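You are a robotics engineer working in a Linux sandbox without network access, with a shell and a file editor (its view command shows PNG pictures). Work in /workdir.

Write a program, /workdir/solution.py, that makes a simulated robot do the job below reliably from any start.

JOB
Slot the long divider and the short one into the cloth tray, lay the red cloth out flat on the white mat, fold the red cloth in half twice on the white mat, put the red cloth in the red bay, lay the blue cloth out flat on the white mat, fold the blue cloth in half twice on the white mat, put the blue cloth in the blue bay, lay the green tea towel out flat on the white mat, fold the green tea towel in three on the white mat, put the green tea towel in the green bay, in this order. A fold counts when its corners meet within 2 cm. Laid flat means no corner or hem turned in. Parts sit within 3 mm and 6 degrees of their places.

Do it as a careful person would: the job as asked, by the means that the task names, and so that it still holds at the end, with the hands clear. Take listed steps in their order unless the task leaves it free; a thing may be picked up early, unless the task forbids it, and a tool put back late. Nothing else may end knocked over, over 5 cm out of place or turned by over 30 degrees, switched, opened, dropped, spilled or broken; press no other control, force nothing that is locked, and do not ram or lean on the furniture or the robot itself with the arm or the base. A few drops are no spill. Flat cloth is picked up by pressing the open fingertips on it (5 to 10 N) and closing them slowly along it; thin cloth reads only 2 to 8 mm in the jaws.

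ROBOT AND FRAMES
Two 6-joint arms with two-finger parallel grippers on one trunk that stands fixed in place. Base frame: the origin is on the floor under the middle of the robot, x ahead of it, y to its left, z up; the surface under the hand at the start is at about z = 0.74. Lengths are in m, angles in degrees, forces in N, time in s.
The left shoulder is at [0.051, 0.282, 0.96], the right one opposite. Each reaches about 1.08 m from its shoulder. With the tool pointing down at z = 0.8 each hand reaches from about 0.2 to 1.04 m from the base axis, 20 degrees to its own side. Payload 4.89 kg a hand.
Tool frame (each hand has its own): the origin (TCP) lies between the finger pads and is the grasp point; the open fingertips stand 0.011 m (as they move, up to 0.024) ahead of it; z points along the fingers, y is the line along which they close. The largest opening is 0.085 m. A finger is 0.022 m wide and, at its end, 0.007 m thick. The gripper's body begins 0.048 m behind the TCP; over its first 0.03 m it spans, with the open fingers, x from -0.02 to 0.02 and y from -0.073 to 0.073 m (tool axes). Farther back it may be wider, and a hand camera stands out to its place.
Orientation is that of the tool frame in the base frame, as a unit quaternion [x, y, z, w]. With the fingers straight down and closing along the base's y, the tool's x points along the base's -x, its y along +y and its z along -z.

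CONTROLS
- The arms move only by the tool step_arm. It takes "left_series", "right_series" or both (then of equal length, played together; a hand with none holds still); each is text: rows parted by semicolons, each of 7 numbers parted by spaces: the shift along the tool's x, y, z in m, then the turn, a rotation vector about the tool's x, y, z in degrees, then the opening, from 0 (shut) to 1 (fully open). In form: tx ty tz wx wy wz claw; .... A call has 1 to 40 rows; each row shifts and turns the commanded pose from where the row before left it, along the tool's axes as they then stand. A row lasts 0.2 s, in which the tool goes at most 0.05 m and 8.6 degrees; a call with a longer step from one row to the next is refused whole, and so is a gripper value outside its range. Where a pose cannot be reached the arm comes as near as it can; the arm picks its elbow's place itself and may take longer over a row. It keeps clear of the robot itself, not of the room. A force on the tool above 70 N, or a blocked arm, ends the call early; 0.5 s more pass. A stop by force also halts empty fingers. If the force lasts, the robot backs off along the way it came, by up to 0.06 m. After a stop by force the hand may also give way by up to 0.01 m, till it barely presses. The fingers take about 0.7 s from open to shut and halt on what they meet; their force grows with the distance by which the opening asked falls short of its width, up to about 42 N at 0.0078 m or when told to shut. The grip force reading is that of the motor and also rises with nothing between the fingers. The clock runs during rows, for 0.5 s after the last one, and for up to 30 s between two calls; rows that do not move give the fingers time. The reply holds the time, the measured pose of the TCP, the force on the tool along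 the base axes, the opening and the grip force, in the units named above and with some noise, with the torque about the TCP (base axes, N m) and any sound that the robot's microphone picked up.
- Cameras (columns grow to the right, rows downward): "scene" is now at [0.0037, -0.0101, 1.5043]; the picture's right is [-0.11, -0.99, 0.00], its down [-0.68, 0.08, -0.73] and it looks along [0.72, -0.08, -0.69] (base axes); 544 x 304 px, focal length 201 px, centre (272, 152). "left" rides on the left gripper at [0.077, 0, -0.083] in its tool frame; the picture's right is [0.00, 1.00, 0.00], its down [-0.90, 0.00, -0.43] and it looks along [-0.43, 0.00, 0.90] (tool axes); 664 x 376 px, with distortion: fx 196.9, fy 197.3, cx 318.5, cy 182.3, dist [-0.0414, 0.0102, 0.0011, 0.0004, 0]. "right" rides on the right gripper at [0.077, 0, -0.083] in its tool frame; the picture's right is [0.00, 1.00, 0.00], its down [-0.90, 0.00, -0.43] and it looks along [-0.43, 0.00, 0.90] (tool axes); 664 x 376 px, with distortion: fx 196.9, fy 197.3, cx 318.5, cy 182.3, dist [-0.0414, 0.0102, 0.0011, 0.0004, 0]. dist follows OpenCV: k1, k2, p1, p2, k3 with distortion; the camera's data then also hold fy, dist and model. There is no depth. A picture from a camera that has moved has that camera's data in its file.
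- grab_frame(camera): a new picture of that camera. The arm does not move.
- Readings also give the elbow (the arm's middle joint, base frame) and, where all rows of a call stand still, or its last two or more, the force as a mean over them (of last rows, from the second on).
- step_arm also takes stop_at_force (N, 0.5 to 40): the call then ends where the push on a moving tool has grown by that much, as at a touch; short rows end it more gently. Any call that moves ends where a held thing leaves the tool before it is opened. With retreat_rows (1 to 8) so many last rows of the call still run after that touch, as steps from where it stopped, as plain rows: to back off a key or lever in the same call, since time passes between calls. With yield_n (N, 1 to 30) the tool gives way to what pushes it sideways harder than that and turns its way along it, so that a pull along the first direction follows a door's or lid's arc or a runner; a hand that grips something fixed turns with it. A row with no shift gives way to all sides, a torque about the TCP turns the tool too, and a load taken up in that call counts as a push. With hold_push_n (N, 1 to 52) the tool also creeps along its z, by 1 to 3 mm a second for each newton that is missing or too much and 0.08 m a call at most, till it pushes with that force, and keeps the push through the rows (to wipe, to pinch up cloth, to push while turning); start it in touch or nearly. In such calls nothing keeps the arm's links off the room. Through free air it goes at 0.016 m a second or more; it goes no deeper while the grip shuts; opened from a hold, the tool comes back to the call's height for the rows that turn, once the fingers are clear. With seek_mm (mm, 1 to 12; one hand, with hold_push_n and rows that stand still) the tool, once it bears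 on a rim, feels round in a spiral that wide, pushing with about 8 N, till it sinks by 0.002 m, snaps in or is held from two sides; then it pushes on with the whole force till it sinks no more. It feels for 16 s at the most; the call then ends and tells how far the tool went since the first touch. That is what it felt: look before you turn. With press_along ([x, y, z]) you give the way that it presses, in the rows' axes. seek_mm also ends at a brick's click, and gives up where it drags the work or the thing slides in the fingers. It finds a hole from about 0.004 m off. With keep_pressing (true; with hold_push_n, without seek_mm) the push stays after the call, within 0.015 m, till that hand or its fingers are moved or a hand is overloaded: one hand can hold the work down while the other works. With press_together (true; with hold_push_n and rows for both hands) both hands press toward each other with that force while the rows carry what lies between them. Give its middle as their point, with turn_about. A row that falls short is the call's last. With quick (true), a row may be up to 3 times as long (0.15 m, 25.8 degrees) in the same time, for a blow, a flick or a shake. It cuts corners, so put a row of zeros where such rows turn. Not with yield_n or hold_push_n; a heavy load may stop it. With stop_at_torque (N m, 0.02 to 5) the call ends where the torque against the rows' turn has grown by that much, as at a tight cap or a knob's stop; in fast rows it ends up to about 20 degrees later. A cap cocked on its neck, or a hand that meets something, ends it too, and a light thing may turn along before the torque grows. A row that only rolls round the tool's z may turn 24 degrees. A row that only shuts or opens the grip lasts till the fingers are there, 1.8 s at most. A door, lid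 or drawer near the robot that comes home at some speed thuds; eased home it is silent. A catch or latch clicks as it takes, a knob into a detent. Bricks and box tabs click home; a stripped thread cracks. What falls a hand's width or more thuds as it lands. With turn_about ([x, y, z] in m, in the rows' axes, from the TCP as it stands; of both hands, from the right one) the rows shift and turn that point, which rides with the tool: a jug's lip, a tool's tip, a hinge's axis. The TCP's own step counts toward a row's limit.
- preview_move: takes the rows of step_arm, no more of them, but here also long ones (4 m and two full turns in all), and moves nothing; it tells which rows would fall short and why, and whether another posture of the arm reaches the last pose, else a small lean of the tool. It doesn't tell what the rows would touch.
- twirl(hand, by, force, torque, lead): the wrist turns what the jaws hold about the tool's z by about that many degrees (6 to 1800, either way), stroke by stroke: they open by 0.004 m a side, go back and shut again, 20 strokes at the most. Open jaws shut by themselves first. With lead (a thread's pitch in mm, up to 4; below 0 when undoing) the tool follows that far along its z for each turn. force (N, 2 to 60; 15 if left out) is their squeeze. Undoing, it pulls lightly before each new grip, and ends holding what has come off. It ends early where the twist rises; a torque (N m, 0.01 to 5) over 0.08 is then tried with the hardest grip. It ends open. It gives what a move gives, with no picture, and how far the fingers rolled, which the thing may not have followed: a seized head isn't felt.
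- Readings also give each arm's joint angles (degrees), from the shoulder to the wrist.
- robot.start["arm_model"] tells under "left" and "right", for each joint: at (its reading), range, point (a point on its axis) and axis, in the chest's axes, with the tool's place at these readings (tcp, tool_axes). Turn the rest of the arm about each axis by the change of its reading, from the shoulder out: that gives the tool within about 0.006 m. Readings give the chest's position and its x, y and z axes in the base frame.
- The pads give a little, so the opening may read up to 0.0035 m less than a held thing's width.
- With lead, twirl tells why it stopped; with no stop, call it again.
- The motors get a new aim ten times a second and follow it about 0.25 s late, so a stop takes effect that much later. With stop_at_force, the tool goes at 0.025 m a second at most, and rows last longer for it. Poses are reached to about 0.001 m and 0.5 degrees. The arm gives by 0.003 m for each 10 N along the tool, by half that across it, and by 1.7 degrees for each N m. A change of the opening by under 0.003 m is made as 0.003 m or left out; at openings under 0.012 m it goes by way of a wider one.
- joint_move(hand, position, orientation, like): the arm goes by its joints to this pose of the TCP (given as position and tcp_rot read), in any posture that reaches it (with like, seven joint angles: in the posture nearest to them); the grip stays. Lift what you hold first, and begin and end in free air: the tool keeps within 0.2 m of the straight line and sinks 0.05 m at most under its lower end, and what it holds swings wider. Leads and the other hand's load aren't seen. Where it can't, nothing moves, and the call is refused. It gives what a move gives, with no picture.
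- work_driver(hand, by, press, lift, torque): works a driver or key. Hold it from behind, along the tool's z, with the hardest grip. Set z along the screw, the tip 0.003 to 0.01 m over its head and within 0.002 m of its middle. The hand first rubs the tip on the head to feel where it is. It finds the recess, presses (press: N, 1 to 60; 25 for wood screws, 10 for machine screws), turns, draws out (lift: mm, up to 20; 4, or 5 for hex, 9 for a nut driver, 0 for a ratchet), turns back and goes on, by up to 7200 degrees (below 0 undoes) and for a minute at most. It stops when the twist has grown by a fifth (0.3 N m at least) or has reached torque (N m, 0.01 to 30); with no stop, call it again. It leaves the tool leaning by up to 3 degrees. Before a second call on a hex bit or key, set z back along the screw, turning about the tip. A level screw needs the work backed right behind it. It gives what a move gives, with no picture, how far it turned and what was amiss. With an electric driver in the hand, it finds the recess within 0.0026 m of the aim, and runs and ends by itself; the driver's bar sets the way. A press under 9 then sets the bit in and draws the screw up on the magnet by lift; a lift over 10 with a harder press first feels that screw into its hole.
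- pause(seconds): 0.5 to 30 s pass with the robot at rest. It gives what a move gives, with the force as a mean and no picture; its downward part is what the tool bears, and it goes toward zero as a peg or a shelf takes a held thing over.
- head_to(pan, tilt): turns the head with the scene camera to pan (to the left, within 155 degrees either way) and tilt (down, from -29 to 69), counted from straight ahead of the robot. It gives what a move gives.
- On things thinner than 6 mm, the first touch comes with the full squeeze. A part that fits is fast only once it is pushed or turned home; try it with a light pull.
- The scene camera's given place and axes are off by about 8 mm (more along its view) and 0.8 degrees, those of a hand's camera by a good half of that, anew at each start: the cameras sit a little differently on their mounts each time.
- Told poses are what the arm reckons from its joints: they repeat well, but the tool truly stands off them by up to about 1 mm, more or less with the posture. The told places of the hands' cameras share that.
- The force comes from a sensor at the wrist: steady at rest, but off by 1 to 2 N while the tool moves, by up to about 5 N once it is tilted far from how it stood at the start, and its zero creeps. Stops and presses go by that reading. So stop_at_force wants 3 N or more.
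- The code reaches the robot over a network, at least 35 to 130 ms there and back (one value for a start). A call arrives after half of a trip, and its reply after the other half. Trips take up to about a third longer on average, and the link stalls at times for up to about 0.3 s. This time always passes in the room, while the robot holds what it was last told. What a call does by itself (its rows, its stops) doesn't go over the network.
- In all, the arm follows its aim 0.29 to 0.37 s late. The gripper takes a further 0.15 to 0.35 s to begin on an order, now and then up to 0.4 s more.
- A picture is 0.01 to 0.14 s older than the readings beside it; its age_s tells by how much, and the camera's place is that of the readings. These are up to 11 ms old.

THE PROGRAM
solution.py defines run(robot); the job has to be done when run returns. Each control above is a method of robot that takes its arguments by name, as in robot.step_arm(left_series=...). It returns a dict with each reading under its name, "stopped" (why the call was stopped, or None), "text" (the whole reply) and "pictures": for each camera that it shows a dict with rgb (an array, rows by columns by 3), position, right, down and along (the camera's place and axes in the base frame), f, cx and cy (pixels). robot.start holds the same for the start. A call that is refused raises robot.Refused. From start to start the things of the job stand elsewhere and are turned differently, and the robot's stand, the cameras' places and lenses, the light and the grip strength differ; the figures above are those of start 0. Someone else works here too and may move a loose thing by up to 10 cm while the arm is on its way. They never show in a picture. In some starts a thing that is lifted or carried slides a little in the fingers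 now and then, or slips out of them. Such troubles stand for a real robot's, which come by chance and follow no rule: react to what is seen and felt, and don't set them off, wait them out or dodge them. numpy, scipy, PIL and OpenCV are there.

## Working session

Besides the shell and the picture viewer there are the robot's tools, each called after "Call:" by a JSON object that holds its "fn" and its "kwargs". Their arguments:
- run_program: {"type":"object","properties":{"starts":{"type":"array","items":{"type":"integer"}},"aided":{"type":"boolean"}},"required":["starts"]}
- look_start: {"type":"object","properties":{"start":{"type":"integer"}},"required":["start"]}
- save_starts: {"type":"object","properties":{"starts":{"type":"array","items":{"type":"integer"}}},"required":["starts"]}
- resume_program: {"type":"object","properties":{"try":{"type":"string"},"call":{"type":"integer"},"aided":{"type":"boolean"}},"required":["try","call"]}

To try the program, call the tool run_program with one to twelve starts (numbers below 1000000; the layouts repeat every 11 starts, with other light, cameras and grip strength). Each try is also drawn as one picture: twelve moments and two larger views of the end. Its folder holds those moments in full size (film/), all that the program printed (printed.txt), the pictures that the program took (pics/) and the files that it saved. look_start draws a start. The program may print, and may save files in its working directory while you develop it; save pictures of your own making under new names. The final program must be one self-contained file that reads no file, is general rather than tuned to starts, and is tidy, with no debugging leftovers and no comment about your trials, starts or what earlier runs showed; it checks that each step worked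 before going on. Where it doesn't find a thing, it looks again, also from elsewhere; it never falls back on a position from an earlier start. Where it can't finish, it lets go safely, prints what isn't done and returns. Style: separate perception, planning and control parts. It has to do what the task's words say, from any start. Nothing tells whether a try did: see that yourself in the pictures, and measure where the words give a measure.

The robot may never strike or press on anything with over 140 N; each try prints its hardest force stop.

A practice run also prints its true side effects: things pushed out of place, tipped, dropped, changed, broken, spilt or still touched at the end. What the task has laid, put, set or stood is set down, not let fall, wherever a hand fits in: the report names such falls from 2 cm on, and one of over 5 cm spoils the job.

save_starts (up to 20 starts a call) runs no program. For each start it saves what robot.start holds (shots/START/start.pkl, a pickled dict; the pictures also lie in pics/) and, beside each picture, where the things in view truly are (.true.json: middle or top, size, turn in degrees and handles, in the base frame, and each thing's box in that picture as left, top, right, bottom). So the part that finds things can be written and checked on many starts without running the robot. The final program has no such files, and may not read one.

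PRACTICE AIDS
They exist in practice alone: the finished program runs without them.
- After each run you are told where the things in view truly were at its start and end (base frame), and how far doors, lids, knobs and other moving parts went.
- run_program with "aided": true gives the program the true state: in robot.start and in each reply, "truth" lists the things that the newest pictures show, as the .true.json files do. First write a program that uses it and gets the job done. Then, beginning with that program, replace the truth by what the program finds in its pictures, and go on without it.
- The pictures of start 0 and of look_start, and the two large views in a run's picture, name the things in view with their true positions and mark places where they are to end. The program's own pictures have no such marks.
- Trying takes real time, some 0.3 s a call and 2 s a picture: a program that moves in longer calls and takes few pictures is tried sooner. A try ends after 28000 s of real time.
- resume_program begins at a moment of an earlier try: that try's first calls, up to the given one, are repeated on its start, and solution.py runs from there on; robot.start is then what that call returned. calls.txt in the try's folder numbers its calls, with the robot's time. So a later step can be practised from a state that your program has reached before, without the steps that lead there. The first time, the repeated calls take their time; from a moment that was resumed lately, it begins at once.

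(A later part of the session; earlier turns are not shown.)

```bash
cd /workdir; ls; ls dev runs; wc -l dev/*.py; for s in 0 1 2 3 5 6 8 9; do echo == $s; tail -n 3 runs/007_start$s/log.txt; done
```

```text
__pycache__
dev
pics
runs
shots
solution.py
start0
v
dev:
base0.py
build.sh
dbg.py
kin.py
load.py
mont.py
p0_head.py
p1_geom.py
p2_cam.py
p2b_cloth.py
p3_plan.py
p4_ctl.py
t1.py
t2.py
x2.py
x3.py
x4.py

runs:
002_start5
003_start2
003_start4
003_start6
004_start0
004_start3
004_start4
004_start8
005_start4
006_start4
007_start0
007_start1
007_start2
007_start3
007_start5
007_start6
007_start8
007_start9
   60 dev/base0.py
   31 dev/dbg.py
   28 dev/kin.py
   15 dev/load.py
   12 dev/mont.py
   21 dev/p0_head.py
  136 dev/p1_geom.py
   76 dev/p2_cam.py
  107 dev/p2b_cloth.py
   87 dev/p3_plan.py
   80 dev/p4_ctl.py
   33 dev/t1.py
   14 dev/t2.py
   33 dev/x2.py
   22 dev/x3.py
  144 dev/x4.py
  899 total
== 0
[47] grab_frame right 1s t=124.2 
    * view red open 0.59 [[0.646, 0.048, 0.754], [0.693, -0.147, 0.749], [0.876, -0.167, 0.744], [0.875, 0.036, 0.743]] sides [0.201 0.184 0.203 0.23 ] top 0.781
real 316.9306333065033
== 1
[47] grab_frame right 1s t=121.1 
    * view red open 0.48 [[0.695, -0.09, 0.768], [0.874, -0.225, 0.755], [0.71, -0.063, 0.768], [0.833, 0.097, 0.767]] sides [0.225 0.231 0.202 0.232] top 0.77
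real 383.0555593967438
== 2
<run_path>.Setback: no way

real 180.0275683403015
== 3
[48] grab_frame right 1s t=127.7 
    * view red open 0.68 [[0.627, -0.163, 0.743], [0.747, -0.14, 0.743], [0.848, 0.067, 0.755], [0.606, 0.059, 0.747]] sides [0.122 0.231 0.242 0.223] top 0.768
real 361.2140440940857
== 5
[47] grab_frame right 1s t=123.9 
    * view red open 0.41 [[0.878, 0.119, 0.742], [0.758, -0.07, 0.761], [0.8, -0.203, 0.749], [0.738, -0.075, 0.751]] sides [0.225 0.14  0.142 0.239] top 0.769
real 346.3150968551636
== 6
<run_path>.Setback: no way

real 322.88489508628845
== 8
[47] grab_frame right 1s t=118.6 
    * view red open 0.41 [[0.923, 0.023, 0.744], [0.769, 0.12, 0.744], [0.623, 0.108, 0.75], [0.768, 0.038, 0.744]] sides [0.182 0.147 0.161 0.156] top 0.767
real 307.67647337913513
== 9
AttributeError: 'NoneType' object has no attribute 'R'

real 23.066040515899658
```

```bash
cd /workdir; cat dev/p0_head.py dev/p1_geom.py dev/p2_cam.py dev/p2b_cloth.py
```

```text
"""Slots two dividers into a tray, then spreads, folds and stows three cloths with a two-armed robot.

The file has five parts: geometry, perception, planning, control and the job itself.
Lengths are in metres and angles in degrees, in the robot's base frame.
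"""
import itertools
from dataclasses import dataclass

import cv2
import numpy as np
from scipy import ndimage, optimize
from scipy.spatial.transform import Rotation

SIDES = ("left", "right")
UP = np.array([0.0, 0.0, 1.0])
MAX_OPENING = 0.085


class Setback(Exception):
    """A step did not work; it may be tried again."""


# ======================================================================================
# Geometry
# ======================================================================================

def unit(v):
    v = np.asarray(v, float)
    return v / (np.linalg.norm(v, axis=-1, keepdims=True) + 1e-12)


def length(v):
    return float(np.linalg.norm(v))


def at_height(xy, z):
    return np.array([xy[0], xy[1], z], float)


def heading(angle):
    """The level unit vector at this angle from the base's x axis."""
    return np.array([np.cos(np.radians(angle)), np.sin(np.radians(angle)), 0.0])


def bearing(v):
    return float(np.degrees(np.arctan2(v[1], v[0])))


def wrap(angle, period=360.0):
    return (angle + period / 2) % period - period / 2


def left_of(v):
    """A plane vector turned by a quarter turn anticlockwise."""
    return np.array([-v[1], v[0]])


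def turn(axis, angle):
    return Rotation.from_rotvec(unit(axis) * angle, degrees=True).as_matrix()


def tool_down(yaw=0.0, pitch=0.0, roll=0.0):
    """Fingers down with the camera behind them as seen along yaw; pitch swings the fingers ahead, roll to the left."""
    return Rotation.from_euler("ZYX", [yaw, -pitch, roll], degrees=True).as_matrix() @ np.diag([-1.0, 1.0, -1.0])


@dataclass
class Pose:
    p: np.ndarray
    R: np.ndarray

    def __matmul__(self, other):
        if isinstance(other, Pose):
            return Pose(self.p + self.R @ other.p, self.R @ other.R)
        return np.asarray(other, float) @ self.R.T + self.p

    def inverse(self):
        return Pose(-self.R.T @ self.p, self.R.T)

    def shifted(self, shift):
        return Pose(self.p + shift, self.R)

    def raised(self, height):
        return self.shifted(height * UP)

    def backed(self, distance):
        return self.shifted(-distance * self.R[:, 2])

    def angle_to(self, other):
        return float(np.degrees(np.arccos(np.clip((np.trace(self.R.T @ other.R) - 1) / 2, -1, 1))))

    def towards(self, other, share):
        spin = Rotation.from_matrix(self.R.T @ other.R).as_rotvec()
        return Pose(self.p + share * (other.p - self.p), self.R @ Rotation.from_rotvec(share * spin).as_matrix())


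@dataclass
class Posture:
    """How an arm stands: the reach it has to spare, its wrist angles and a hull of balls round its links."""
    slack: float
    wrist_bend: float
    wrist_roll: float
    balls: np.ndarray
    radii: np.ndarray


class ArmModel:
    """Closed-form posture of a six-joint arm with three parallel middle axes, elbow up."""

    HAND_BALLS = np.array([[0, 0, -0.25, 0.048], [0, 0, -0.20, 0.045], [0, 0, -0.15, 0.045], [0, 0, -0.10, 0.042],
                           [0.075, 0, -0.10, 0.03], [0, 0.035, -0.055, 0.025], [0, -0.035, -0.055, 0.025],
                           [0, 0, -0.01, 0.02]])

    def __init__(self, model, chest):
        points, axes = np.array(model["point"]) + chest, np.array(model["axis"])
        across = unit(axes[1])

        def in_plane(v):
            return length(v - across * (v @ across))

        self.base = points[0]
        self.upper = in_plane(points[3] - points[1])
        self.fore = in_plane(points[4] - points[3])
        self.offset = float((points[5] - self.base) @ across)
        self.wrist = abs(float((points[6] - points[5]) @ axes[5]))
        self.hand = abs(float((np.array(model["tcp"]) + chest - points[5]) @ axes[6]))

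    def posture(self, pose):
        axis = pose.R[:, 2]
        centre = pose.p - self.hand * axis
        out = (centre - self.base)[:2]
        swing = np.arctan2(out[1], out[0]) - np.arcsin(np.clip(self.offset / max(length(out), 1e-6), -1, 1))
        ahead = np.array([np.cos(swing), np.sin(swing), 0.0])
        across = np.array([-ahead[1], ahead[0], 0.0])
        link = np.cross(axis, across)
        bend = float(np.degrees(np.arcsin(min(1.0, length(link)))))
        link = unit(link)
        knuckle = centre - self.wrist * link
        forearm_end = knuckle - self.offset * across
        r, z = (forearm_end - self.base) @ ahead, forearm_end[2] - self.base[2]
        span = np.hypot(r, z)
        lift = np.arctan2(z, r) + np.arccos(
            np.clip((self.upper ** 2 + span ** 2 - self.fore ** 2) / (2 * self.upper * span), -1, 1))
        elbow = self.base + self.upper * (np.cos(lift) * ahead + np.sin(lift) * UP)
        roll = np.degrees(np.arctan2(np.cross(link, pose.R[:, 0]) @ axis, -link @ pose.R[:, 0]))
        balls = np.vstack([np.linspace(self.base, elbow, 5) + self.offset * across,
                           np.linspace(elbow, forearm_end, 6), knuckle, pose @ self.HAND_BALLS[:, :3]])
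        radii = np.r_[[0.075] * 5, 0.075, [0.05] * 4, 0.068, 0.06, self.HAND_BALLS[:, 3]]
        slack = min(self.upper + self.fore - span, span - 0.22)
        return Posture(float(slack), bend, float(roll), balls, radii)


def gap_between(a, b):
    """The free distance between two arms' postures."""
    apart = np.linalg.norm(a.balls[:, None] - b.balls[None], axis=2)
    return float((apart - a.radii[:, None] - b.radii[None]).min())


# ======================================================================================
# Perception
# ======================================================================================

class Picture:
    """A picture with its camera model; mount corrects the told place of the camera in its own axes."""

    def __init__(self, data, mount=None):
        self.rgb = np.asarray(data["rgb"])
        axes = np.array([data["right"], data["down"], data["along"]], float).T
        self.told = Pose(np.array(data["position"], float), Rotation.from_matrix(axes).as_matrix())
        self.pose = self.told if mount is None else self.told @ mount
        self.focal = np.array([data["f"], data.get("fy", data["f"])], float)
        self.centre = np.array([data["cx"], data["cy"]], float)
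        self.dist = np.array(data.get("dist", [0.0] * 5), float)

    def _distort(self, q):
        k1, k2, p1, p2, k3 = self.dist
        x, y = q[..., 0], q[..., 1]
        r2 = np.minimum(x * x + y * y, 5.0)
        gain = 1 + r2 * (k1 + r2 * (k2 + r2 * k3))
        return np.stack([x * gain + 2 * p1 * x * y + p2 * (r2 + 2 * x * x),
                         y * gain + p1 * (r2 + 2 * y * y) + 2 * p2 * x * y], -1)

    def project(self, points, pose=None):
        pose = pose or self.pose
        local = (np.asarray(points, float) - pose.p) @ pose.R
        return self._distort(local[..., :2] / np.maximum(local[..., 2:], 1e-4)) * self.focal + self.centre

    def rays(self, pixels):
        seen = (np.asarray(pixels, float) - self.centre) / self.focal
        q = seen.copy()
        for _ in range(12):
            q += seen - self._distort(q)
        return unit(np.concatenate([q, np.ones_like(q[..., :1])], -1)) @ self.pose.R.T

    def on_plane(self, pixels, z):
        rays = self.rays(pixels)
        return self.pose.p + rays * ((z - self.pose.p[2]) / np.minimum(rays[..., 2:], -1e-3))

    def sample(self, image, points, outside=0.0):
        """The values of an image of this picture's size where these points (rows by columns by 3) show."""
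        px = self.project(points).astype(np.float32)
        return cv2.remap(image.astype(np.float32), px[..., 0], px[..., 1], cv2.INTER_LINEAR,
                         borderMode=cv2.BORDER_CONSTANT, borderValue=(outside,) * 4)


class Grid:
    """A square raster on a level plane; rows run along x and columns along y."""

    def __init__(self, centre, half, cell):
        self.cell = cell
        self.count = int(round(2 * half / cell))
        self.origin = np.asarray(centre[:2], float) - half

    def points(self, z):
        x, y = np.meshgrid(np.arange(self.count), np.arange(self.count), indexing="ij")
        return np.stack([self.origin[0] + x * self.cell, self.origin[1] + y * self.cell, np.full(x.shape, z)], -1)

    def to_world(self, pixels):
        return self.origin + np.asarray(pixels, float)[..., ::-1] * self.cell

    def to_pixels(self, xy):
        return ((np.asarray(xy, float)[..., :2] - self.origin) / self.cell)[..., ::-1]


def colour_score(rgb, colour):
    """How strongly each pixel shows red, green or blue; above 1 it counts as that colour."""
    r, g, b = np.moveaxis(cv2.GaussianBlur(rgb.astype(np.float32), (0, 0), 0.7), -1, 0)
    if colour == "red":
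        return (r - np.maximum(g, b) - 1.5 * np.maximum(g - b - 0.06 * r, 0)) / (r + 25) / 0.2
    if colour == "green":
        return (g - np.maximum(r, 0.5 * (r + b)) - 2 * np.maximum(b - g, 0)) / (g + 25) / 0.17
    return (b - 0.5 * (r + g) - 2 * np.maximum(g - b, 0)) / (b + 25) / 0.22


# --- Cloth ---------------------------------------------------------------------------

FREE_ROWS = 195     # a hand's picture shows no part of its own open gripper above this row


def unhidden(picture):
    """Where a hand's picture is not covered by its own black gripper."""
    bright = cv2.GaussianBlur(picture.rgb.max(axis=2).astype(np.float32), (0, 0), 1.0)
    tinted = np.maximum.reduce([colour_score(picture.rgb, c) for c in ("red", "green", "blue")]) > 1
    hidden = (bright < 0.55 * np.percentile(bright, 92)) & ~tinted
    hidden[:FREE_ROWS] = False
    hidden = cv2.morphologyEx(hidden.astype(np.uint8), cv2.MORPH_OPEN, np.ones((5, 5), np.uint8))
    return cv2.dilate(hidden, np.ones((7, 7), np.uint8)) == 0


def colour_map(pictures, colour, grid, z):
    """The colour's score on a level plane: the least of the pictures that show a place, 0 where none does."""
    points = grid.points(z)
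    scores = [np.where(p.sample(unhidden(p), points) > 0.99, p.sample(colour_score(p.rgb, colour), points), np.inf)
              for p in pictures]
    score = np.min(scores, axis=0)
    return np.where(np.isfinite(score), score, 0.0), np.isfinite(score)


@dataclass
class Tip:
    """A convex point of a cloth's outline."""
    at: np.ndarray
    inward: np.ndarray
    angle: float
    bluntness: float
    index: int


class Outline:
    """The outline of a cloth seen from above, as points 1 mm apart that run anticlockwise."""

    def __init__(self, mask, grid, whole):
        self.mask, self.grid, self.whole = mask, grid, whole
        contour = max(cv2.findContours(mask.astype(np.uint8), cv2.RETR_EXTERNAL, cv2.CHAIN_APPROX_NONE)[0], key=len)
        points = ndimage.gaussian_filter1d(grid.to_world(contour[:, 0]), 1.5, axis=0, mode="wrap")
        if cv2.contourArea(points.astype(np.float32), oriented=True) < 0:
            points = points[::-1]
        points = np.vstack([points, points[:1]])
        run = np.r_[0, np.cumsum(np.linalg.norm(np.diff(points, axis=0), axis=1))]
        marks = np.arange(0, run[-1], 0.001)
        self.points = np.stack([np.interp(marks, run, points[:, k]) for k in (0, 1)], -1)
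        self.area = float(mask.sum()) * grid.cell ** 2
        self.centre = grid.to_world(np.argwhere(mask).mean(axis=0)[::-1])

    def stretch(self, first, last):
        """The points from one index to another, going round."""
        count = len(self.points)
        return self.points[np.arange(first, first + (last - first) % count + 1) % count]

    def covers(self, xy):
        px = np.clip(np.round(self.grid.to_pixels(xy)).astype(int), 0, self.grid.count - 1)
        return self.mask[px[..., 1], px[..., 0]]

    def tips(self, reach=18, widest=150):
        behind, ahead = (unit(np.roll(self.points, shift, axis=0) - self.points) for shift in (reach, -reach))
        angle = np.degrees(np.arctan2(ahead[:, 0] * behind[:, 1] - ahead[:, 1] * behind[:, 0],
                                      (ahead * behind).sum(axis=1))) % 360
        sharpest = (angle == ndimage.minimum_filter1d(angle, 31, mode="wrap")) & (angle < widest)
        return [self._tip(int(i)) for i in np.flatnonzero(sharpest)]

    def _tip(self, index):
        point = self.points[index]
        sides = []
        for part in (self.stretch(index - 30, index - 6), self.stretch(index + 6, index + 30)):
            middle = part.mean(axis=0)
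            along = np.linalg.svd(part - middle, full_matrices=False)[2][0]
            sides.append((middle, along * np.sign(along @ (middle - point))))
        (a, u), (b, v) = sides
        angle = float(np.degrees(np.arccos(np.clip(u @ v, -1, 1))))
        inward = unit(unit(a - point) + unit(b - point))
        near = self.stretch(index - 12, index + 12)
        point = near[np.argmin(near @ inward)]
        if abs(u @ left_of(v)) < 0.2:
            return Tip(point, inward, angle, 0.02, index)
        apex = a + u * ((b - a) @ left_of(v)) / (u @ left_of(v))
        return Tip(point, unit(u + v), angle, length(apex - point) * np.sin(np.radians(angle / 2)), index)


def find_outline(pictures, colour, near, z, shun=None):
    """The largest patch of this colour around a place, leaving out the places that shun tells; None if there is none."""
    grid = Grid(near, 0.3, 0.001)
    score, seen = colour_map(pictures, colour, grid, z)
    mask = score > 1
    if shun is not None:
        mask &= ~shun(grid.points(z))
    mask = cv2.morphologyEx(mask.astype(np.uint8), cv2.MORPH_CLOSE, np.ones((3, 3), np.uint8))
    labels, count = ndimage.label(ndimage.binary_fill_holes(mask))
    if count == 0:
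        return None
    index = np.arange(1, count + 1)
    areas = ndimage.sum(mask, labels, index) * grid.cell ** 2
    away = np.linalg.norm(np.array(ndimage.center_of_mass(labels > 0, labels, index)) - grid.count / 2, axis=1) * grid.cell
    best = int(np.argmax(areas * np.exp(-(away / 0.2) ** 2)))
    if areas[best] < 0.003:
        return None
    mask = labels == best + 1
    seen[[0, -1]] = seen[:, [0, -1]] = False
    rim = cv2.dilate(mask.astype(np.uint8), np.ones((5, 5), np.uint8)) > 0
    return Outline(mask, grid, whole=(rim & ~mask & ~seen).sum() < 25)
```

```bash
cd /workdir; cat dev/p3_plan.py dev/p4_ctl.py dev/dbg.py dev/x4.py dev/load.py dev/mont.py dev/build.sh
```

```text
# ======================================================================================
# Planning
# ======================================================================================

def tilted(yaw, tilt):
    """The tool turned by yaw about the vertical, then with its fingers swung by the level vector tilt (degrees)."""
    return Rotation.from_rotvec([tilt[1], -tilt[0], 0], degrees=True).as_matrix() @ tool_down(yaw)


def yaw_and_tilt(R):
    tilt = unit(R[:2, 2]) * np.degrees(np.arccos(np.clip(-R[2, 2], -1, 1)))
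    return bearing(-(Rotation.from_rotvec([-tilt[1], tilt[0], 0], degrees=True).as_matrix() @ R)[:, 0]), tilt


class Reach:
    """Finds poses and ways that the arms can take without meeting each other or the side wall."""

    def __init__(self, arms):
        self.arms = arms
        self.wall_y = -np.inf

    def outward(self, side, p):
        """The bearing of the arm's plane when its hand is over this place."""
        arm = self.arms[side]
        out = (np.asarray(p) - arm.base[:len(p)])[:2]
        return bearing(out) - np.degrees(np.arcsin(np.clip(arm.offset / length(out), -1, 1)))

    def wall_gap(self, posture):
        return float((posture.balls[5:, 1] - posture.radii[5:]).min() - self.wall_y)

    def fits(self, side, pose, slack=0.006):
        posture = self.arms[side].posture(pose)
        return (posture.slack >= slack and posture.wrist_bend >= 22 and abs(posture.wrist_roll) <= 169
                and self.wall_gap(posture) >= 0.004)

    def lean(self, side, pose, slack=0.012):
        """The pose leant by the least that lets the arm take it, or None."""
        yaw, tilt = yaw_and_tilt(pose.R)
        far = 72 * unit((pose.p - self.arms[side].base)[:2])
        for _ in range(50):
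            pose = Pose(pose.p, tilted(yaw, tilt))
            if self.fits(side, pose, slack):
                return pose
            posture = self.arms[side].posture(pose)
            tilt = tilt + 2.0 * (unit(far - tilt) if posture.slack < slack or posture.wrist_bend < 22 else np.array([0, -1]))
            if length(tilt) > 80:
                break
        return None

    def apart(self, poses):
        return gap_between(*(self.arms[s].posture(poses[s]) for s in SIDES))

    def blend(self, side, a, b, share):
        """A pose between two others that keeps the wrist inside its range of roll."""
        (yaw_a, tilt_a), (yaw_b, tilt_b) = yaw_and_tilt(a.R), yaw_and_tilt(b.R)
        out_a, out_b = self.outward(side, a.p), self.outward(side, b.p)
        yaw_a, yaw_b = out_a + wrap(yaw_a - out_a), out_b + wrap(yaw_b - out_b)
        return Pose(a.p + share * (b.p - a.p), tilted(yaw_a + share * (yaw_b - yaw_a), tilt_a + share * (tilt_b - tilt_a)))

    def way(self, start, goal, clearance=0.0):
        """Way points for the hands in goal from the poses in start, leant where they must be; None if there is no way."""
        count = 1
        for side in goal:
            samples = [self.blend(side, start[side], goal[side], k / 4) for k in range(5)]
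            swing = sum(a.angle_to(b) for a, b in zip(samples, samples[1:]))
            count = max(count, int(np.ceil(max(swing / 24, length(goal[side].p - start[side].p) / 0.09))))
        clearance = min(clearance, self.apart(start) - 0.004, self.apart({**start, **goal}) - 0.004)
        points = []
        for k in range(1, count):
            poses = {s: self.lean(s, self.blend(s, start[s], goal[s], k / count), 0.006) for s in goal}
            if None in poses.values() or self.apart({**start, **poses}) < clearance:
                return None
            points.append(poses)
        return points + [dict(goal)]

    def route(self, start, goal, clearance=0.015):
        """A way for both hands together, else for one after the other."""
        points = self.way(start, goal, clearance)
        for first, second in itertools.permutations(goal, 2):
            if points is None:
                half = {**start, first: goal[first]}
                if self.apart(half) >= clearance:
                    parts = self.way(start, {first: goal[first]}, clearance), self.way(half, {second: goal[second]}, clearance)
                    points = None if None in parts else parts[0] + parts[1]
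        return points


# ======================================================================================
# Control
# ======================================================================================

ROW_SHIFT, ROW_TURN, ROW_TIME, MAX_ROWS = 0.048, 8.4, 0.2, 40


class Hands:
    """The two arms: turns poses into rows, plays them and keeps the newest readings."""

    def __init__(self, robot):
        self.robot = robot
        self.state = dict(robot.start)
        self.claw = {s: min(1.0, self.opening(s) / MAX_OPENING) for s in SIDES}
        self.mount = {s: None for s in SIDES}

    def pose(self, side):
        return Pose(np.array(self.state[side + "_position"], float),
                    Rotation.from_quat(self.state[side + "_tcp_rot"]).as_matrix())

    def opening(self, side):
        return float(self.state[side + "_opening"])

    def force(self, side):
        return np.array(self.state[side + "_force"], float)

    def call(self, control, **arguments):
        try:
            reply = getattr(self.robot, control)(**arguments)
        except self.robot.Refused as refusal:
            raise Setback(f"the robot refused a move: {refusal}") from None
        self.state.update(reply)
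        return reply

    def look(self, camera):
        return Picture(self.call("grab_frame", camera=camera)["pictures"][camera], self.mount.get(camera))

    def wait(self, seconds):
        self.call("pause", seconds=seconds)

    def play(self, tracks, **options):
        """Plays, for each hand, a list of (pose, claw) with one entry a row; returns why it stopped, or None."""
        rows = {}
        for side, track in tracks.items():
            here, rows[side] = self.pose(side), []
            for pose, claw in track:
                step = here.inverse() @ pose
                spin = Rotation.from_matrix(step.R).as_rotvec(degrees=True)
                rows[side].append(" ".join(f"{v:.5f}" for v in (*step.p, *spin, np.clip(claw, 0, 1))))
                here = pose
        count = len(next(iter(rows.values())))
        for first in range(0, count, MAX_ROWS):
            series = {side + "_series": "; ".join(r[first:first + MAX_ROWS]) for side, r in rows.items()}
            reply = self.call("step_arm", **series, **options)
            for side, track in tracks.items():
                self.claw[side] = track[min(first + MAX_ROWS, count) - 1][1]
            if reply["stopped"]:
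                return reply["stopped"]
        return None

    def move(self, *legs, **options):
        """Moves through legs; each is a dict of a pose and a claw ("left", "left_claw", ...), "speed" or "rows"."""
        sides = [s for s in SIDES if any(s in leg or s + "_claw" in leg for leg in legs)]
        here = {s: (self.pose(s), self.claw[s]) for s in sides}
        tracks = {s: [] for s in sides}
        stride = 2.9 if options.get("quick") else 1.0
        for leg in legs:
            goal = {s: (leg.get(s, here[s][0]), leg.get(s + "_claw", here[s][1])) for s in sides}
            shift = min(ROW_SHIFT * stride, leg.get("speed", 1.0) * ROW_TIME)
            count = max(leg.get("rows", 1), *(int(np.ceil(max(
                length(goal[s][0].p - here[s][0].p) / shift,
                here[s][0].angle_to(goal[s][0]) / (ROW_TURN * stride)))) for s in sides))
            for s in sides:
                (a, claw_a), (b, claw_b) = here[s], goal[s]
                tracks[s] += [(a.towards(b, k / count), claw_a + (claw_b - claw_a) * k / count)
                              for k in range(1, count + 1)]
            here = goal
        return self.play(tracks, **options)


# ---- development only ----
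import time, pickle, traceback
np.set_printoptions(precision=3,suppress=True,linewidth=200)
_LOG=[None]; _N=[0]; _T0=time.time(); _H=[None]
def log(*a):
    if _LOG[0] is None: _LOG[0]=open('log.txt','w')
    print(*a,file=_LOG[0],flush=True)
_call0=Hands.call
def _call(self,control,**k):
    _H[0]=self
    t=time.time(); c=self.state['clock']; r=_call0(self,control,**k); _N[0]+=1
    s=self.state
    extra=[l for l in r['text'].split('\n') if not l.startswith(('clock','left_','right_','chest','head','left joints','right joints','taken','hardest','stops so'))]
    log(f"[{_N[0]}] {control} {k.get('camera','')} {time.time()-t:.0f}s t={s['clock']}",
        *[f"{h[0]}:{np.array(s[h+'_position'])} o={s[h+'_opening']} F={s[h+'_force']}" for h in SIDES if h+'_series' in k],' | '.join(extra)[:230])
    if control=='grab_frame':
        d=dict(r['pictures'][k['camera']]); rgb=d.pop('rgb')
        cv2.imwrite(f"g{_N[0]:04d}_{k['camera']}.png",rgb[...,::-1])
        m=self.mount.get(k['camera'])
        pickle.dump(dict(cam=d,truth=r.get('truth'),mount=None if m is None else (m.p,m.R),state={a:b for a,b in s.items() if a.startswith(SIDES)}),open(f"g{_N[0]:04d}_{k['camera']}.pkl",'wb'))
    return r
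Hands.call=_call
def truth(name):
    for t in _H[0].state.get('truth') or []:
        if t['name'].startswith(name) and 'bay' not in t['name'].replace(name,'') and 'gun' not in t['name']: return t
def show(name,tag=''):
    t=truth(name)
    if t is None: return
    c=np.array(t['own_corners']); log('    *',tag,name,'open',t['lies_open'],c.tolist(),'sides',np.linalg.norm(c-np.roll(c,-1,0),axis=1),'top',t['top_z'])
    return c

TIP=0.0235
def tip_drop(R):
    """height of the TCP over the surface when the nearly shut fingertips touch"""
    return TIP*abs(R[2,2])+0.009*abs(R[2,0])+0.006*abs(R[2,1])
class Dev:
    def __init__(s,robot):
        s.H=Hands(robot); _H[0]=s.H
        st=robot.start
        s.reach=Reach({h:ArmModel(st['arm_model'][h],np.array(st['chest position'])) for h in SIDES})
        s.mat=np.array(truth('white mat')['top']); s.z=0.742
        s.reach.wall_y=s.mat[1]-0.555
        s.work=np.array([0.74,float(np.clip(-0.05,s.mat[1]-0.06,s.mat[1]+0.06))])
    def now(s): return {h:s.H.pose(h) for h in SIDES}
    def legs(s,goal,start=None,speed=1.0,**extra):
        pts=s.reach.route(start or s.now(),goal)
        if pts is None: raise Setback('no way')
        return [dict(p,speed=speed,**extra) for p in pts]
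    def go(s,goal,**k): return s.H.move(*s.legs(goal,**k))
    def shun(s,P): return P[...,1]<s.mat[1]-0.215
    def view(s,colour,at=None,tag=''):
        at=s.work if at is None else at
        goal={h:s.reach.lean(h,Pose(np.array([at[0]-0.0,at[1]+sg*0.135,0.99]),tool_down(0))) for h,sg in (('left',1),('right',-1))}
        goal={h:g for h,g in goal.items() if g is not None}
        s.go(goal,left_claw=1,right_claw=1)
        pics=[s.H.look(h) for h in SIDES]
        o=find_outline(pics,colour,at,s.z+0.003,s.shun)
        c=show(colour,tag)
        s.pics=pics
        return o
    def draw(s,o,colour,marks=()):
        g=Grid(o.centre,0.22,0.001); im=s.pics[1].sample(s.pics[1].rgb,g.points(s.z)); im=(255*(im/255)**0.75).astype(np.uint8)[...,::-1].copy()
        P=lambda q:tuple(int(v) for v in g.to_pixels(q))
        cv2.polylines(im,[g.to_pixels(o.points).astype(np.int32)],True,(0,255,255),1)
        for t in o.tips(): cv2.line(im,P(t.at),P(t.at-0.015*t.inward),(255,0,255),1); cv2.putText(im,f'{t.angle:.0f}/{t.bluntness*1000:.0f}',P(t.at-0.02*t.inward),0,0.38,(120,0,120),1)
        t=truth(colour)
        if t:
            for q in t['own_corners']: cv2.circle(im,P(q),3,(0,255,0),-1)
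            cv2.putText(im,f"{_N[0]} {colour} open {t['lies_open']} A={o.area*1e4:.0f}",(3,14),0,0.5,(0,0,0),1)
        for q in marks: cv2.circle(im,P(q),10,(255,128,0),2)
        cv2.imwrite(f'd{_N[0]:04d}.png',im)
    def pinch_options(s,side,xy,inward):
        out=[]
        for off in (0,15,-15,30,-30,45,-45,60,-60):
            for flip in (0,180):
                yaw=bearing(inward)+off+flip
                sg=np.sign(heading(yaw)[:2]@(xy-s.reach.arms[side].base[:2]))
                for pitch in (0,8,16,24,32,40):
                    R=tool_down(yaw,sg*pitch); P=Pose(at_height(xy,s.z+tip_drop(R)),R)
                    if s.reach.fits(side,P) and s.reach.fits(side,P.backed(0.05)):
                        roll=s.reach.arms[side].posture(P).wrist_roll
                        out.append(((off/40)**2+(pitch/30)**2+(roll/200)**2,P,roll)); break
        return sorted(out,key=lambda t:t[0])
    def plan_pair(s,a,b):
        best=None
        for l,r in ((a,b),(b,a)):
            spin=wrap(90-bearing(l[0]-r[0]))
            if abs(spin)>115: continue
            opts={h:[o for o in s.pinch_options(h,*t) if abs(o[2]+spin)<150][:8] for h,t in (('left',l),('right',r))}
            for (cl,L,_),(cr,R,_) in itertools.product(opts['left'],opts['right']):
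                cost=cl+cr+(spin/90)**2
                if (best is None or cost<best[0]) and s.reach.apart(dict(left=L,right=R))>0.012 and s.reach.apart(dict(left=L.backed(0.05),right=R.backed(0.05)))>0.012:
                    best=(cost,dict(left=L,right=R),spin)
        return best
    def pinch(s,spots,op=0.4):
        H=s.H
        above={h:s.reach.lean(h,P.backed(0.05).raised(0.04),0.004) for h,P in spots.items()}
        H.move(*s.legs(above,**{h+'_claw':op for h in spots}),{h:P.backed(0.05) for h,P in spots.items()},{**{h:P.raised(0.008) for h,P in spots.items()},'speed':0.15},{**{h:P.raised(-0.0008) for h,P in spots.items()},'rows':2},dict(rows=1))
        H.move({**{h:P.raised(0.0005) for h,P in spots.items()},**{h+'_claw':0 for h in spots},'rows':5},dict(rows=3))
    def grip_point(s,t):
        return t.at+t.inward*float(np.interp(t.angle,[40,90,140],[0.03,0.022,0.018])),t.inward
    def quality(s,t):
        return float(np.interp(t.angle,[100,125,150],[1,0.35,0.1])*np.interp(t.bluntness,[0.003,0.012],[1,0.4]))
    def fetch(s,colour,size):
        H=s.H; t=truth(colour); o=s.view(colour,np.array(t['centre'][:2]),'heap')
        cands=[]
        for tp in o.tips():
            for h in SIDES:
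                op=s.pinch_options(h,*s.grip_point(tp))
                if op: cands.append((s.quality(tp)*length(tp.at-o.centre)/(1+op[0][0]),h,op[0][1],tp))
        _,h,P,tp=max(cands,key=lambda c:c[0]); s.draw(o,colour,[P.p])
        other=SIDES[h=='left']; sg=1 if h=='left' else -1
        s.go({other:Pose(np.array([0.5,s.work[1]-sg*0.3 if h=='left' else 0.4,1.0]),tool_down(0))})
        s.pinch({h:P})
        diag=float(np.hypot(*size))
        yaw=yaw_and_tilt(P.R)[0]
        hang=s.reach.lean(h,Pose(np.array([0.70,s.work[1]-sg*0.12,s.z+diag+0.04]),tool_down(yaw)))
        end=s.reach.lean(h,Pose(np.array([0.74,s.work[1]+sg*0.12,s.z+0.035]),tool_down(yaw)))
        up=s.reach.lean(h,H.pose(h).raised(0.2)); n=s.now()
        H.move(*s.legs({h:up},speed=0.15),*s.legs({h:hang},{**n,h:up},speed=0.2),dict(rows=2)); show(colour,'hang')
        H.move(*s.legs({h:end},speed=0.18),{h+'_claw':0.5},dict(rows=2),{h:end.backed(0.07)})
    def spread(s,colour,size,o,last):
        H=s.H
        tips=o.tips(); pairs=[]
        for a,b in itertools.combinations(tips,2):
            d=length(a.at-b.at)
            if d<0.11: continue
            n=left_of(unit(b.at-a.at)); h=(o.points-a.at)@n; over=min(h.max(),-h.min())
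            hem=max(np.exp(-((d-L)/0.025)**2) for L in size)*np.exp(-(over/0.025)**2)
            sc=s.quality(a)*s.quality(b)*(d/0.3+2*hem)
            if last is not None:
                k=sum(min(length(t.at-q) for q in last)<0.045 for t in (a,b)); sc*=(1,0.7,0.2)[k]
            pairs.append((sc,a,b,h))
        for sc,a,b,h in sorted(pairs,key=lambda p:-p[0]):
            plan=s.plan_pair(s.grip_point(a),s.grip_point(b))
            if plan: break
        else: raise Setback('no pair')
        cost,spots,spin=plan; s.draw(o,colour,[P.p for P in spots.values()]); log('   pair',sc,cost,spin)
        s.pinch(spots)
        L,R=spots['left'].p,spots['right'].p; span=length((L-R)[:2]); mid=(L+R)[:2]/2
        body=np.sign((o.centre-mid)@-left_of(unit((L-R)[:2])))   # +1: the cloth lies beyond the hands
        yaws={h:yaw_and_tilt(P.R)[0] for h,P in spots.items()}
        def pair(c,z,share=1.0,span=span):
            u=heading(90-spin*(1-share))[:2]
            g={h:s.reach.lean(h,Pose(at_height(c+sg*u*span/2,z),tool_down(yaws[h]+spin*share))) for h,sg in (('left',1),('right',-1))}
            if None in g.values(): raise Setback('pair out of reach')
            return g
        drop=max(size)+0.03; top=s.z+drop+0.03
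        xs,xe=(0.88,0.635) if body>0 else (0.62,0.85)
        c0=np.array([np.clip(xs,0.62,0.74),s.work[1]])
        H.move(*[dict(pair(mid+(c0-mid)*k**2,s.z+0.025+(top-s.z-0.025)*k,k**2),speed=0.18) for k in np.linspace(0.125,1,8)],dict(rows=1)); show(colour,'lifted')
        far=float(np.hypot(*size))-0.04
        if far>span:
            r=H.move(dict(pair(c0,top,span=far),speed=0.02),stop_at_force=3)
            span=length((H.pose('left').p-H.pose('right').p))-(0.004 if r else 0)
        show(colour,'stretched'); log('   span',span)
        y=s.work[1]
        path=[pair(np.array([xs,y]),top,span=span)]+[pair(np.array([xs+(xe-xs)*k,y]),top-0.03+(s.z+0.034-top+0.03)*k,span=span) for k in np.linspace(0,1,6)]
        H.move(*[dict(p,speed=0.15) for p in path]); show(colour,'laid')
        H.move(dict(left_claw=0.5,right_claw=0.5),dict(rows=2),{h:P.backed(0.07) for h,P in path[-1].items()})
        return [P.p[:2] for P in path[-1].values()]
def run(robot):
    D=Dev(robot); colour='red'; size=(0.22,0.22)
    k=int(round(robot.start['left_position'][0]*1e4))%3
    try:
        D.fetch(colour,size); last=None
        for i in range(4):
            o=D.view(colour,tag='view')
            if truth(colour)['lies_open']>0.93: break
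            last=D.spread(colour,size,o,last)
        else: o=D.view(colour,tag='view')
        D.draw(o,colour)
    except Exception: log(traceback.format_exc())
    log('real',time.time()-_T0)
import sys, os, pickle, json, glob
PARTS=sorted(glob.glob('/workdir/dev/p[0-9]*.py'))
for f in PARTS: exec(compile(open(f).read(),f,'exec'))
np.set_printoptions(precision=3,suppress=True,linewidth=200)
def start(i): return pickle.load(open(f'/workdir/shots/{i}/start.pkl','rb'))
def shot(path,mount=True):
    path=path.rsplit('.',1)[0]
    d=pickle.load(open(path+'.pkl','rb')); d['cam']['rgb']=cv2.imread(path+'.png')[...,::-1].copy()
    p=Picture(d['cam'],Pose(*d['mount']) if mount and d.get('mount') is not None else None); p.truth={t['name']:t for t in d['truth'] or []}; p.state=d['state']; p.name=path
    return p
def tile(ims,cols):
    H=max(i.shape[0] for i in ims);W=max(i.shape[1] for i in ims)
    ims=[cv2.copyMakeBorder(i,0,H-i.shape[0]+2,0,W-i.shape[1]+2,0) for i in ims]
    while len(ims)%cols: ims.append(ims[0]*0)
    return np.vstack([np.hstack(ims[r:r+cols]) for r in range(0,len(ims),cols)])
import sys, cv2, numpy as np, os
# usage: mont.py out cols scale gain files...
out,cols,sc,gain=sys.argv[1],int(sys.argv[2]),float(sys.argv[3]),float(sys.argv[4])
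ims=[]
for f in sys.argv[5:]:
    im=cv2.imread(f); im=cv2.resize(im,None,fx=sc,fy=sc,interpolation=cv2.INTER_CUBIC if sc>1 else cv2.INTER_AREA)
    im=(255*(im/255.)**(1/gain)).astype(np.uint8)
    cv2.putText(im,os.path.basename(f)[:-4],(3,14),0,0.5,(0,255,255),1); ims.append(im)
H=max(i.shape[0] for i in ims);W=max(i.shape[1] for i in ims)
ims=[cv2.copyMakeBorder(i,0,H-i.shape[0],0,W-i.shape[1],0) for i in ims]
while len(ims)%cols: ims.append(ims[0]*0)
cv2.imwrite(out,np.vstack([np.hstack(ims[r:r+cols]) for r in range(0,len(ims),cols)]))
#!/bin/bash
# usage: build.sh [extra files]; the parts first, then the extras
cd /workdir; cat dev/p[0-9]*.py "$@" > solution.py; python3 -m py_compile solution.py && wc -l solution.py
```

```bash
cd /workdir; python3 dev/mont.py v/a.png 6 0.68 1 runs/007_start0/d*.png runs/007_start1/d*.png runs/007_start3/d*.png runs/007_start5/d*.png runs/007_start8/d*.png; for s in 0 1 3 5 8; do ls runs/007_start$s/d*.png | wc -l; done; grep -h -v '^\[' runs/007_start0/log.txt | cut -c1-200
```

```text
6
6
6
6
6
    * heap red open 0.27 [[0.727, 0.285, 0.741], [0.707, 0.188, 0.753], [0.7, 0.096, 0.743], [0.718, 0.15, 0.743]] sides [0.1   0.093 0.057 0.135] top 0.785
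    * hang red open 0.13 [[0.668, 0.07, 0.762], [0.752, 0.076, 0.848], [0.68, 0.05, 1.068], [0.753, 0.05, 0.868]] sides [0.12  0.233 0.213 0.137] top 1.074
    * view red open 0.37 [[0.707, 0.11, 0.749], [0.763, -0.047, 0.743], [0.725, -0.192, 0.757], [0.762, -0.084, 0.743]] sides [0.167 0.151 0.115 0.202] top 0.794
   pair 0.968894090687742 0.20352739570151773 -5.099729336352709
    * lifted red open 0.21 [[0.735, 0.097, 1.009], [0.739, -0.058, 0.835], [0.722, -0.193, 1.009], [0.746, -0.059, 0.85]] sides [0.233 0.221 0.209 0.223] top 1.013
    * stretched red open 0.18 [[0.736, 0.11, 1.014], [0.728, -0.062, 0.842], [0.722, -0.205, 1.013], [0.743, -0.058, 0.86]] sides [0.243 0.223 0.213 0.228] top 1.016
   span 0.27050062846507394
    * laid red open 0.4 [[0.63, 0.11, 0.767], [0.788, -0.064, 0.745], [0.619, -0.207, 0.767], [0.779, -0.059, 0.745]] sides [0.236 0.222 0.219 0.226] top 0.772
    * view red open 0.48 [[0.624, 0.119, 0.746], [0.788, -0.063, 0.745], [0.599, -0.208, 0.743], [0.779, -0.059, 0.745]] sides [0.245 0.238 0.234 0.236] top 0.769
   pair 1.8317594672607445 0.38874661181126313 50.033815882499226
    * lifted red open 0.14 [[0.603, 0.005, 0.763], [0.634, -0.165, 0.829], [0.624, -0.17, 0.999], [0.637, 0.052, 0.99]] sides [0.185 0.17  0.223 0.234] top 1.023
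    * stretched red open 0.13 [[0.601, 0.005, 0.763], [0.612, -0.163, 0.825], [0.625, -0.173, 0.999], [0.637, 0.054, 0.99]] sides [0.179 0.175 0.227 0.235] top 1.023
   span 0.17883164386943523
    * laid red open 0.7 [[0.629, 0.058, 0.756], [0.732, -0.137, 0.743], [0.852, -0.17, 0.754], [0.867, 0.054, 0.75]] sides [0.221 0.125 0.225 0.238] top 0.784
    * view red open 0.75 [[0.629, 0.056, 0.758], [0.732, -0.137, 0.743], [0.852, -0.169, 0.75], [0.869, 0.066, 0.743]] sides [0.219 0.124 0.236 0.241] top 0.774
   pair 0.6588344838012418 0.4319528376674404 -50.36341710811436
    * lifted red open 0.16 [[0.743, 0.101, 1.016], [0.718, -0.071, 0.847], [0.726, -0.22, 1.004], [0.76, -0.08, 0.856]] sides [0.242 0.217 0.207 0.242] top 1.026
    * stretched red open 0.14 [[0.741, 0.108, 1.02], [0.733, -0.068, 0.853], [0.728, -0.226, 1.008], [0.762, -0.076, 0.861]] sides [0.243 0.221 0.213 0.244] top 1.028
   span 0.2707004617653985
    * laid red open 0.42 [[0.635, 0.107, 0.775], [0.775, -0.066, 0.743], [0.621, -0.226, 0.763], [0.782, -0.07, 0.743]] sides [0.225 0.223 0.225 0.232] top 0.785
    * view red open 0.49 [[0.622, 0.11, 0.763], [0.775, -0.066, 0.743], [0.605, -0.227, 0.743], [0.782, -0.07, 0.743]] sides [0.234 0.234 0.237 0.242] top 0.765
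   pair 1.8931956410671582 0.3301416042505235 45.77830555981345
    * lifted red open 0.16 [[0.62, 0.056, 0.787], [0.6, -0.148, 0.829], [0.634, -0.17, 0.988], [0.639, 0.035, 0.977]] sides [0.209 0.164 0.205 0.192] top 1.008
    * stretched red open 0.16 [[0.608, 0.055, 0.788], [0.609, -0.148, 0.828], [0.634, -0.172, 0.989], [0.639, 0.036, 0.977]] sides [0.207 0.165 0.208 0.192] top 1.009
   span 0.17710204305860272
    * laid red open 0.56 [[0.646, 0.048, 0.754], [0.693, -0.147, 0.749], [0.863, -0.169, 0.747], [0.872, 0.036, 0.743]] sides [0.201 0.171 0.205 0.227] top 0.782
    * view red open 0.59 [[0.646, 0.048, 0.754], [0.693, -0.147, 0.749], [0.876, -0.167, 0.744], [0.875, 0.036, 0.743]] sides [0.201 0.184 0.203 0.23 ] top 0.781
real 316.9306333065033
```

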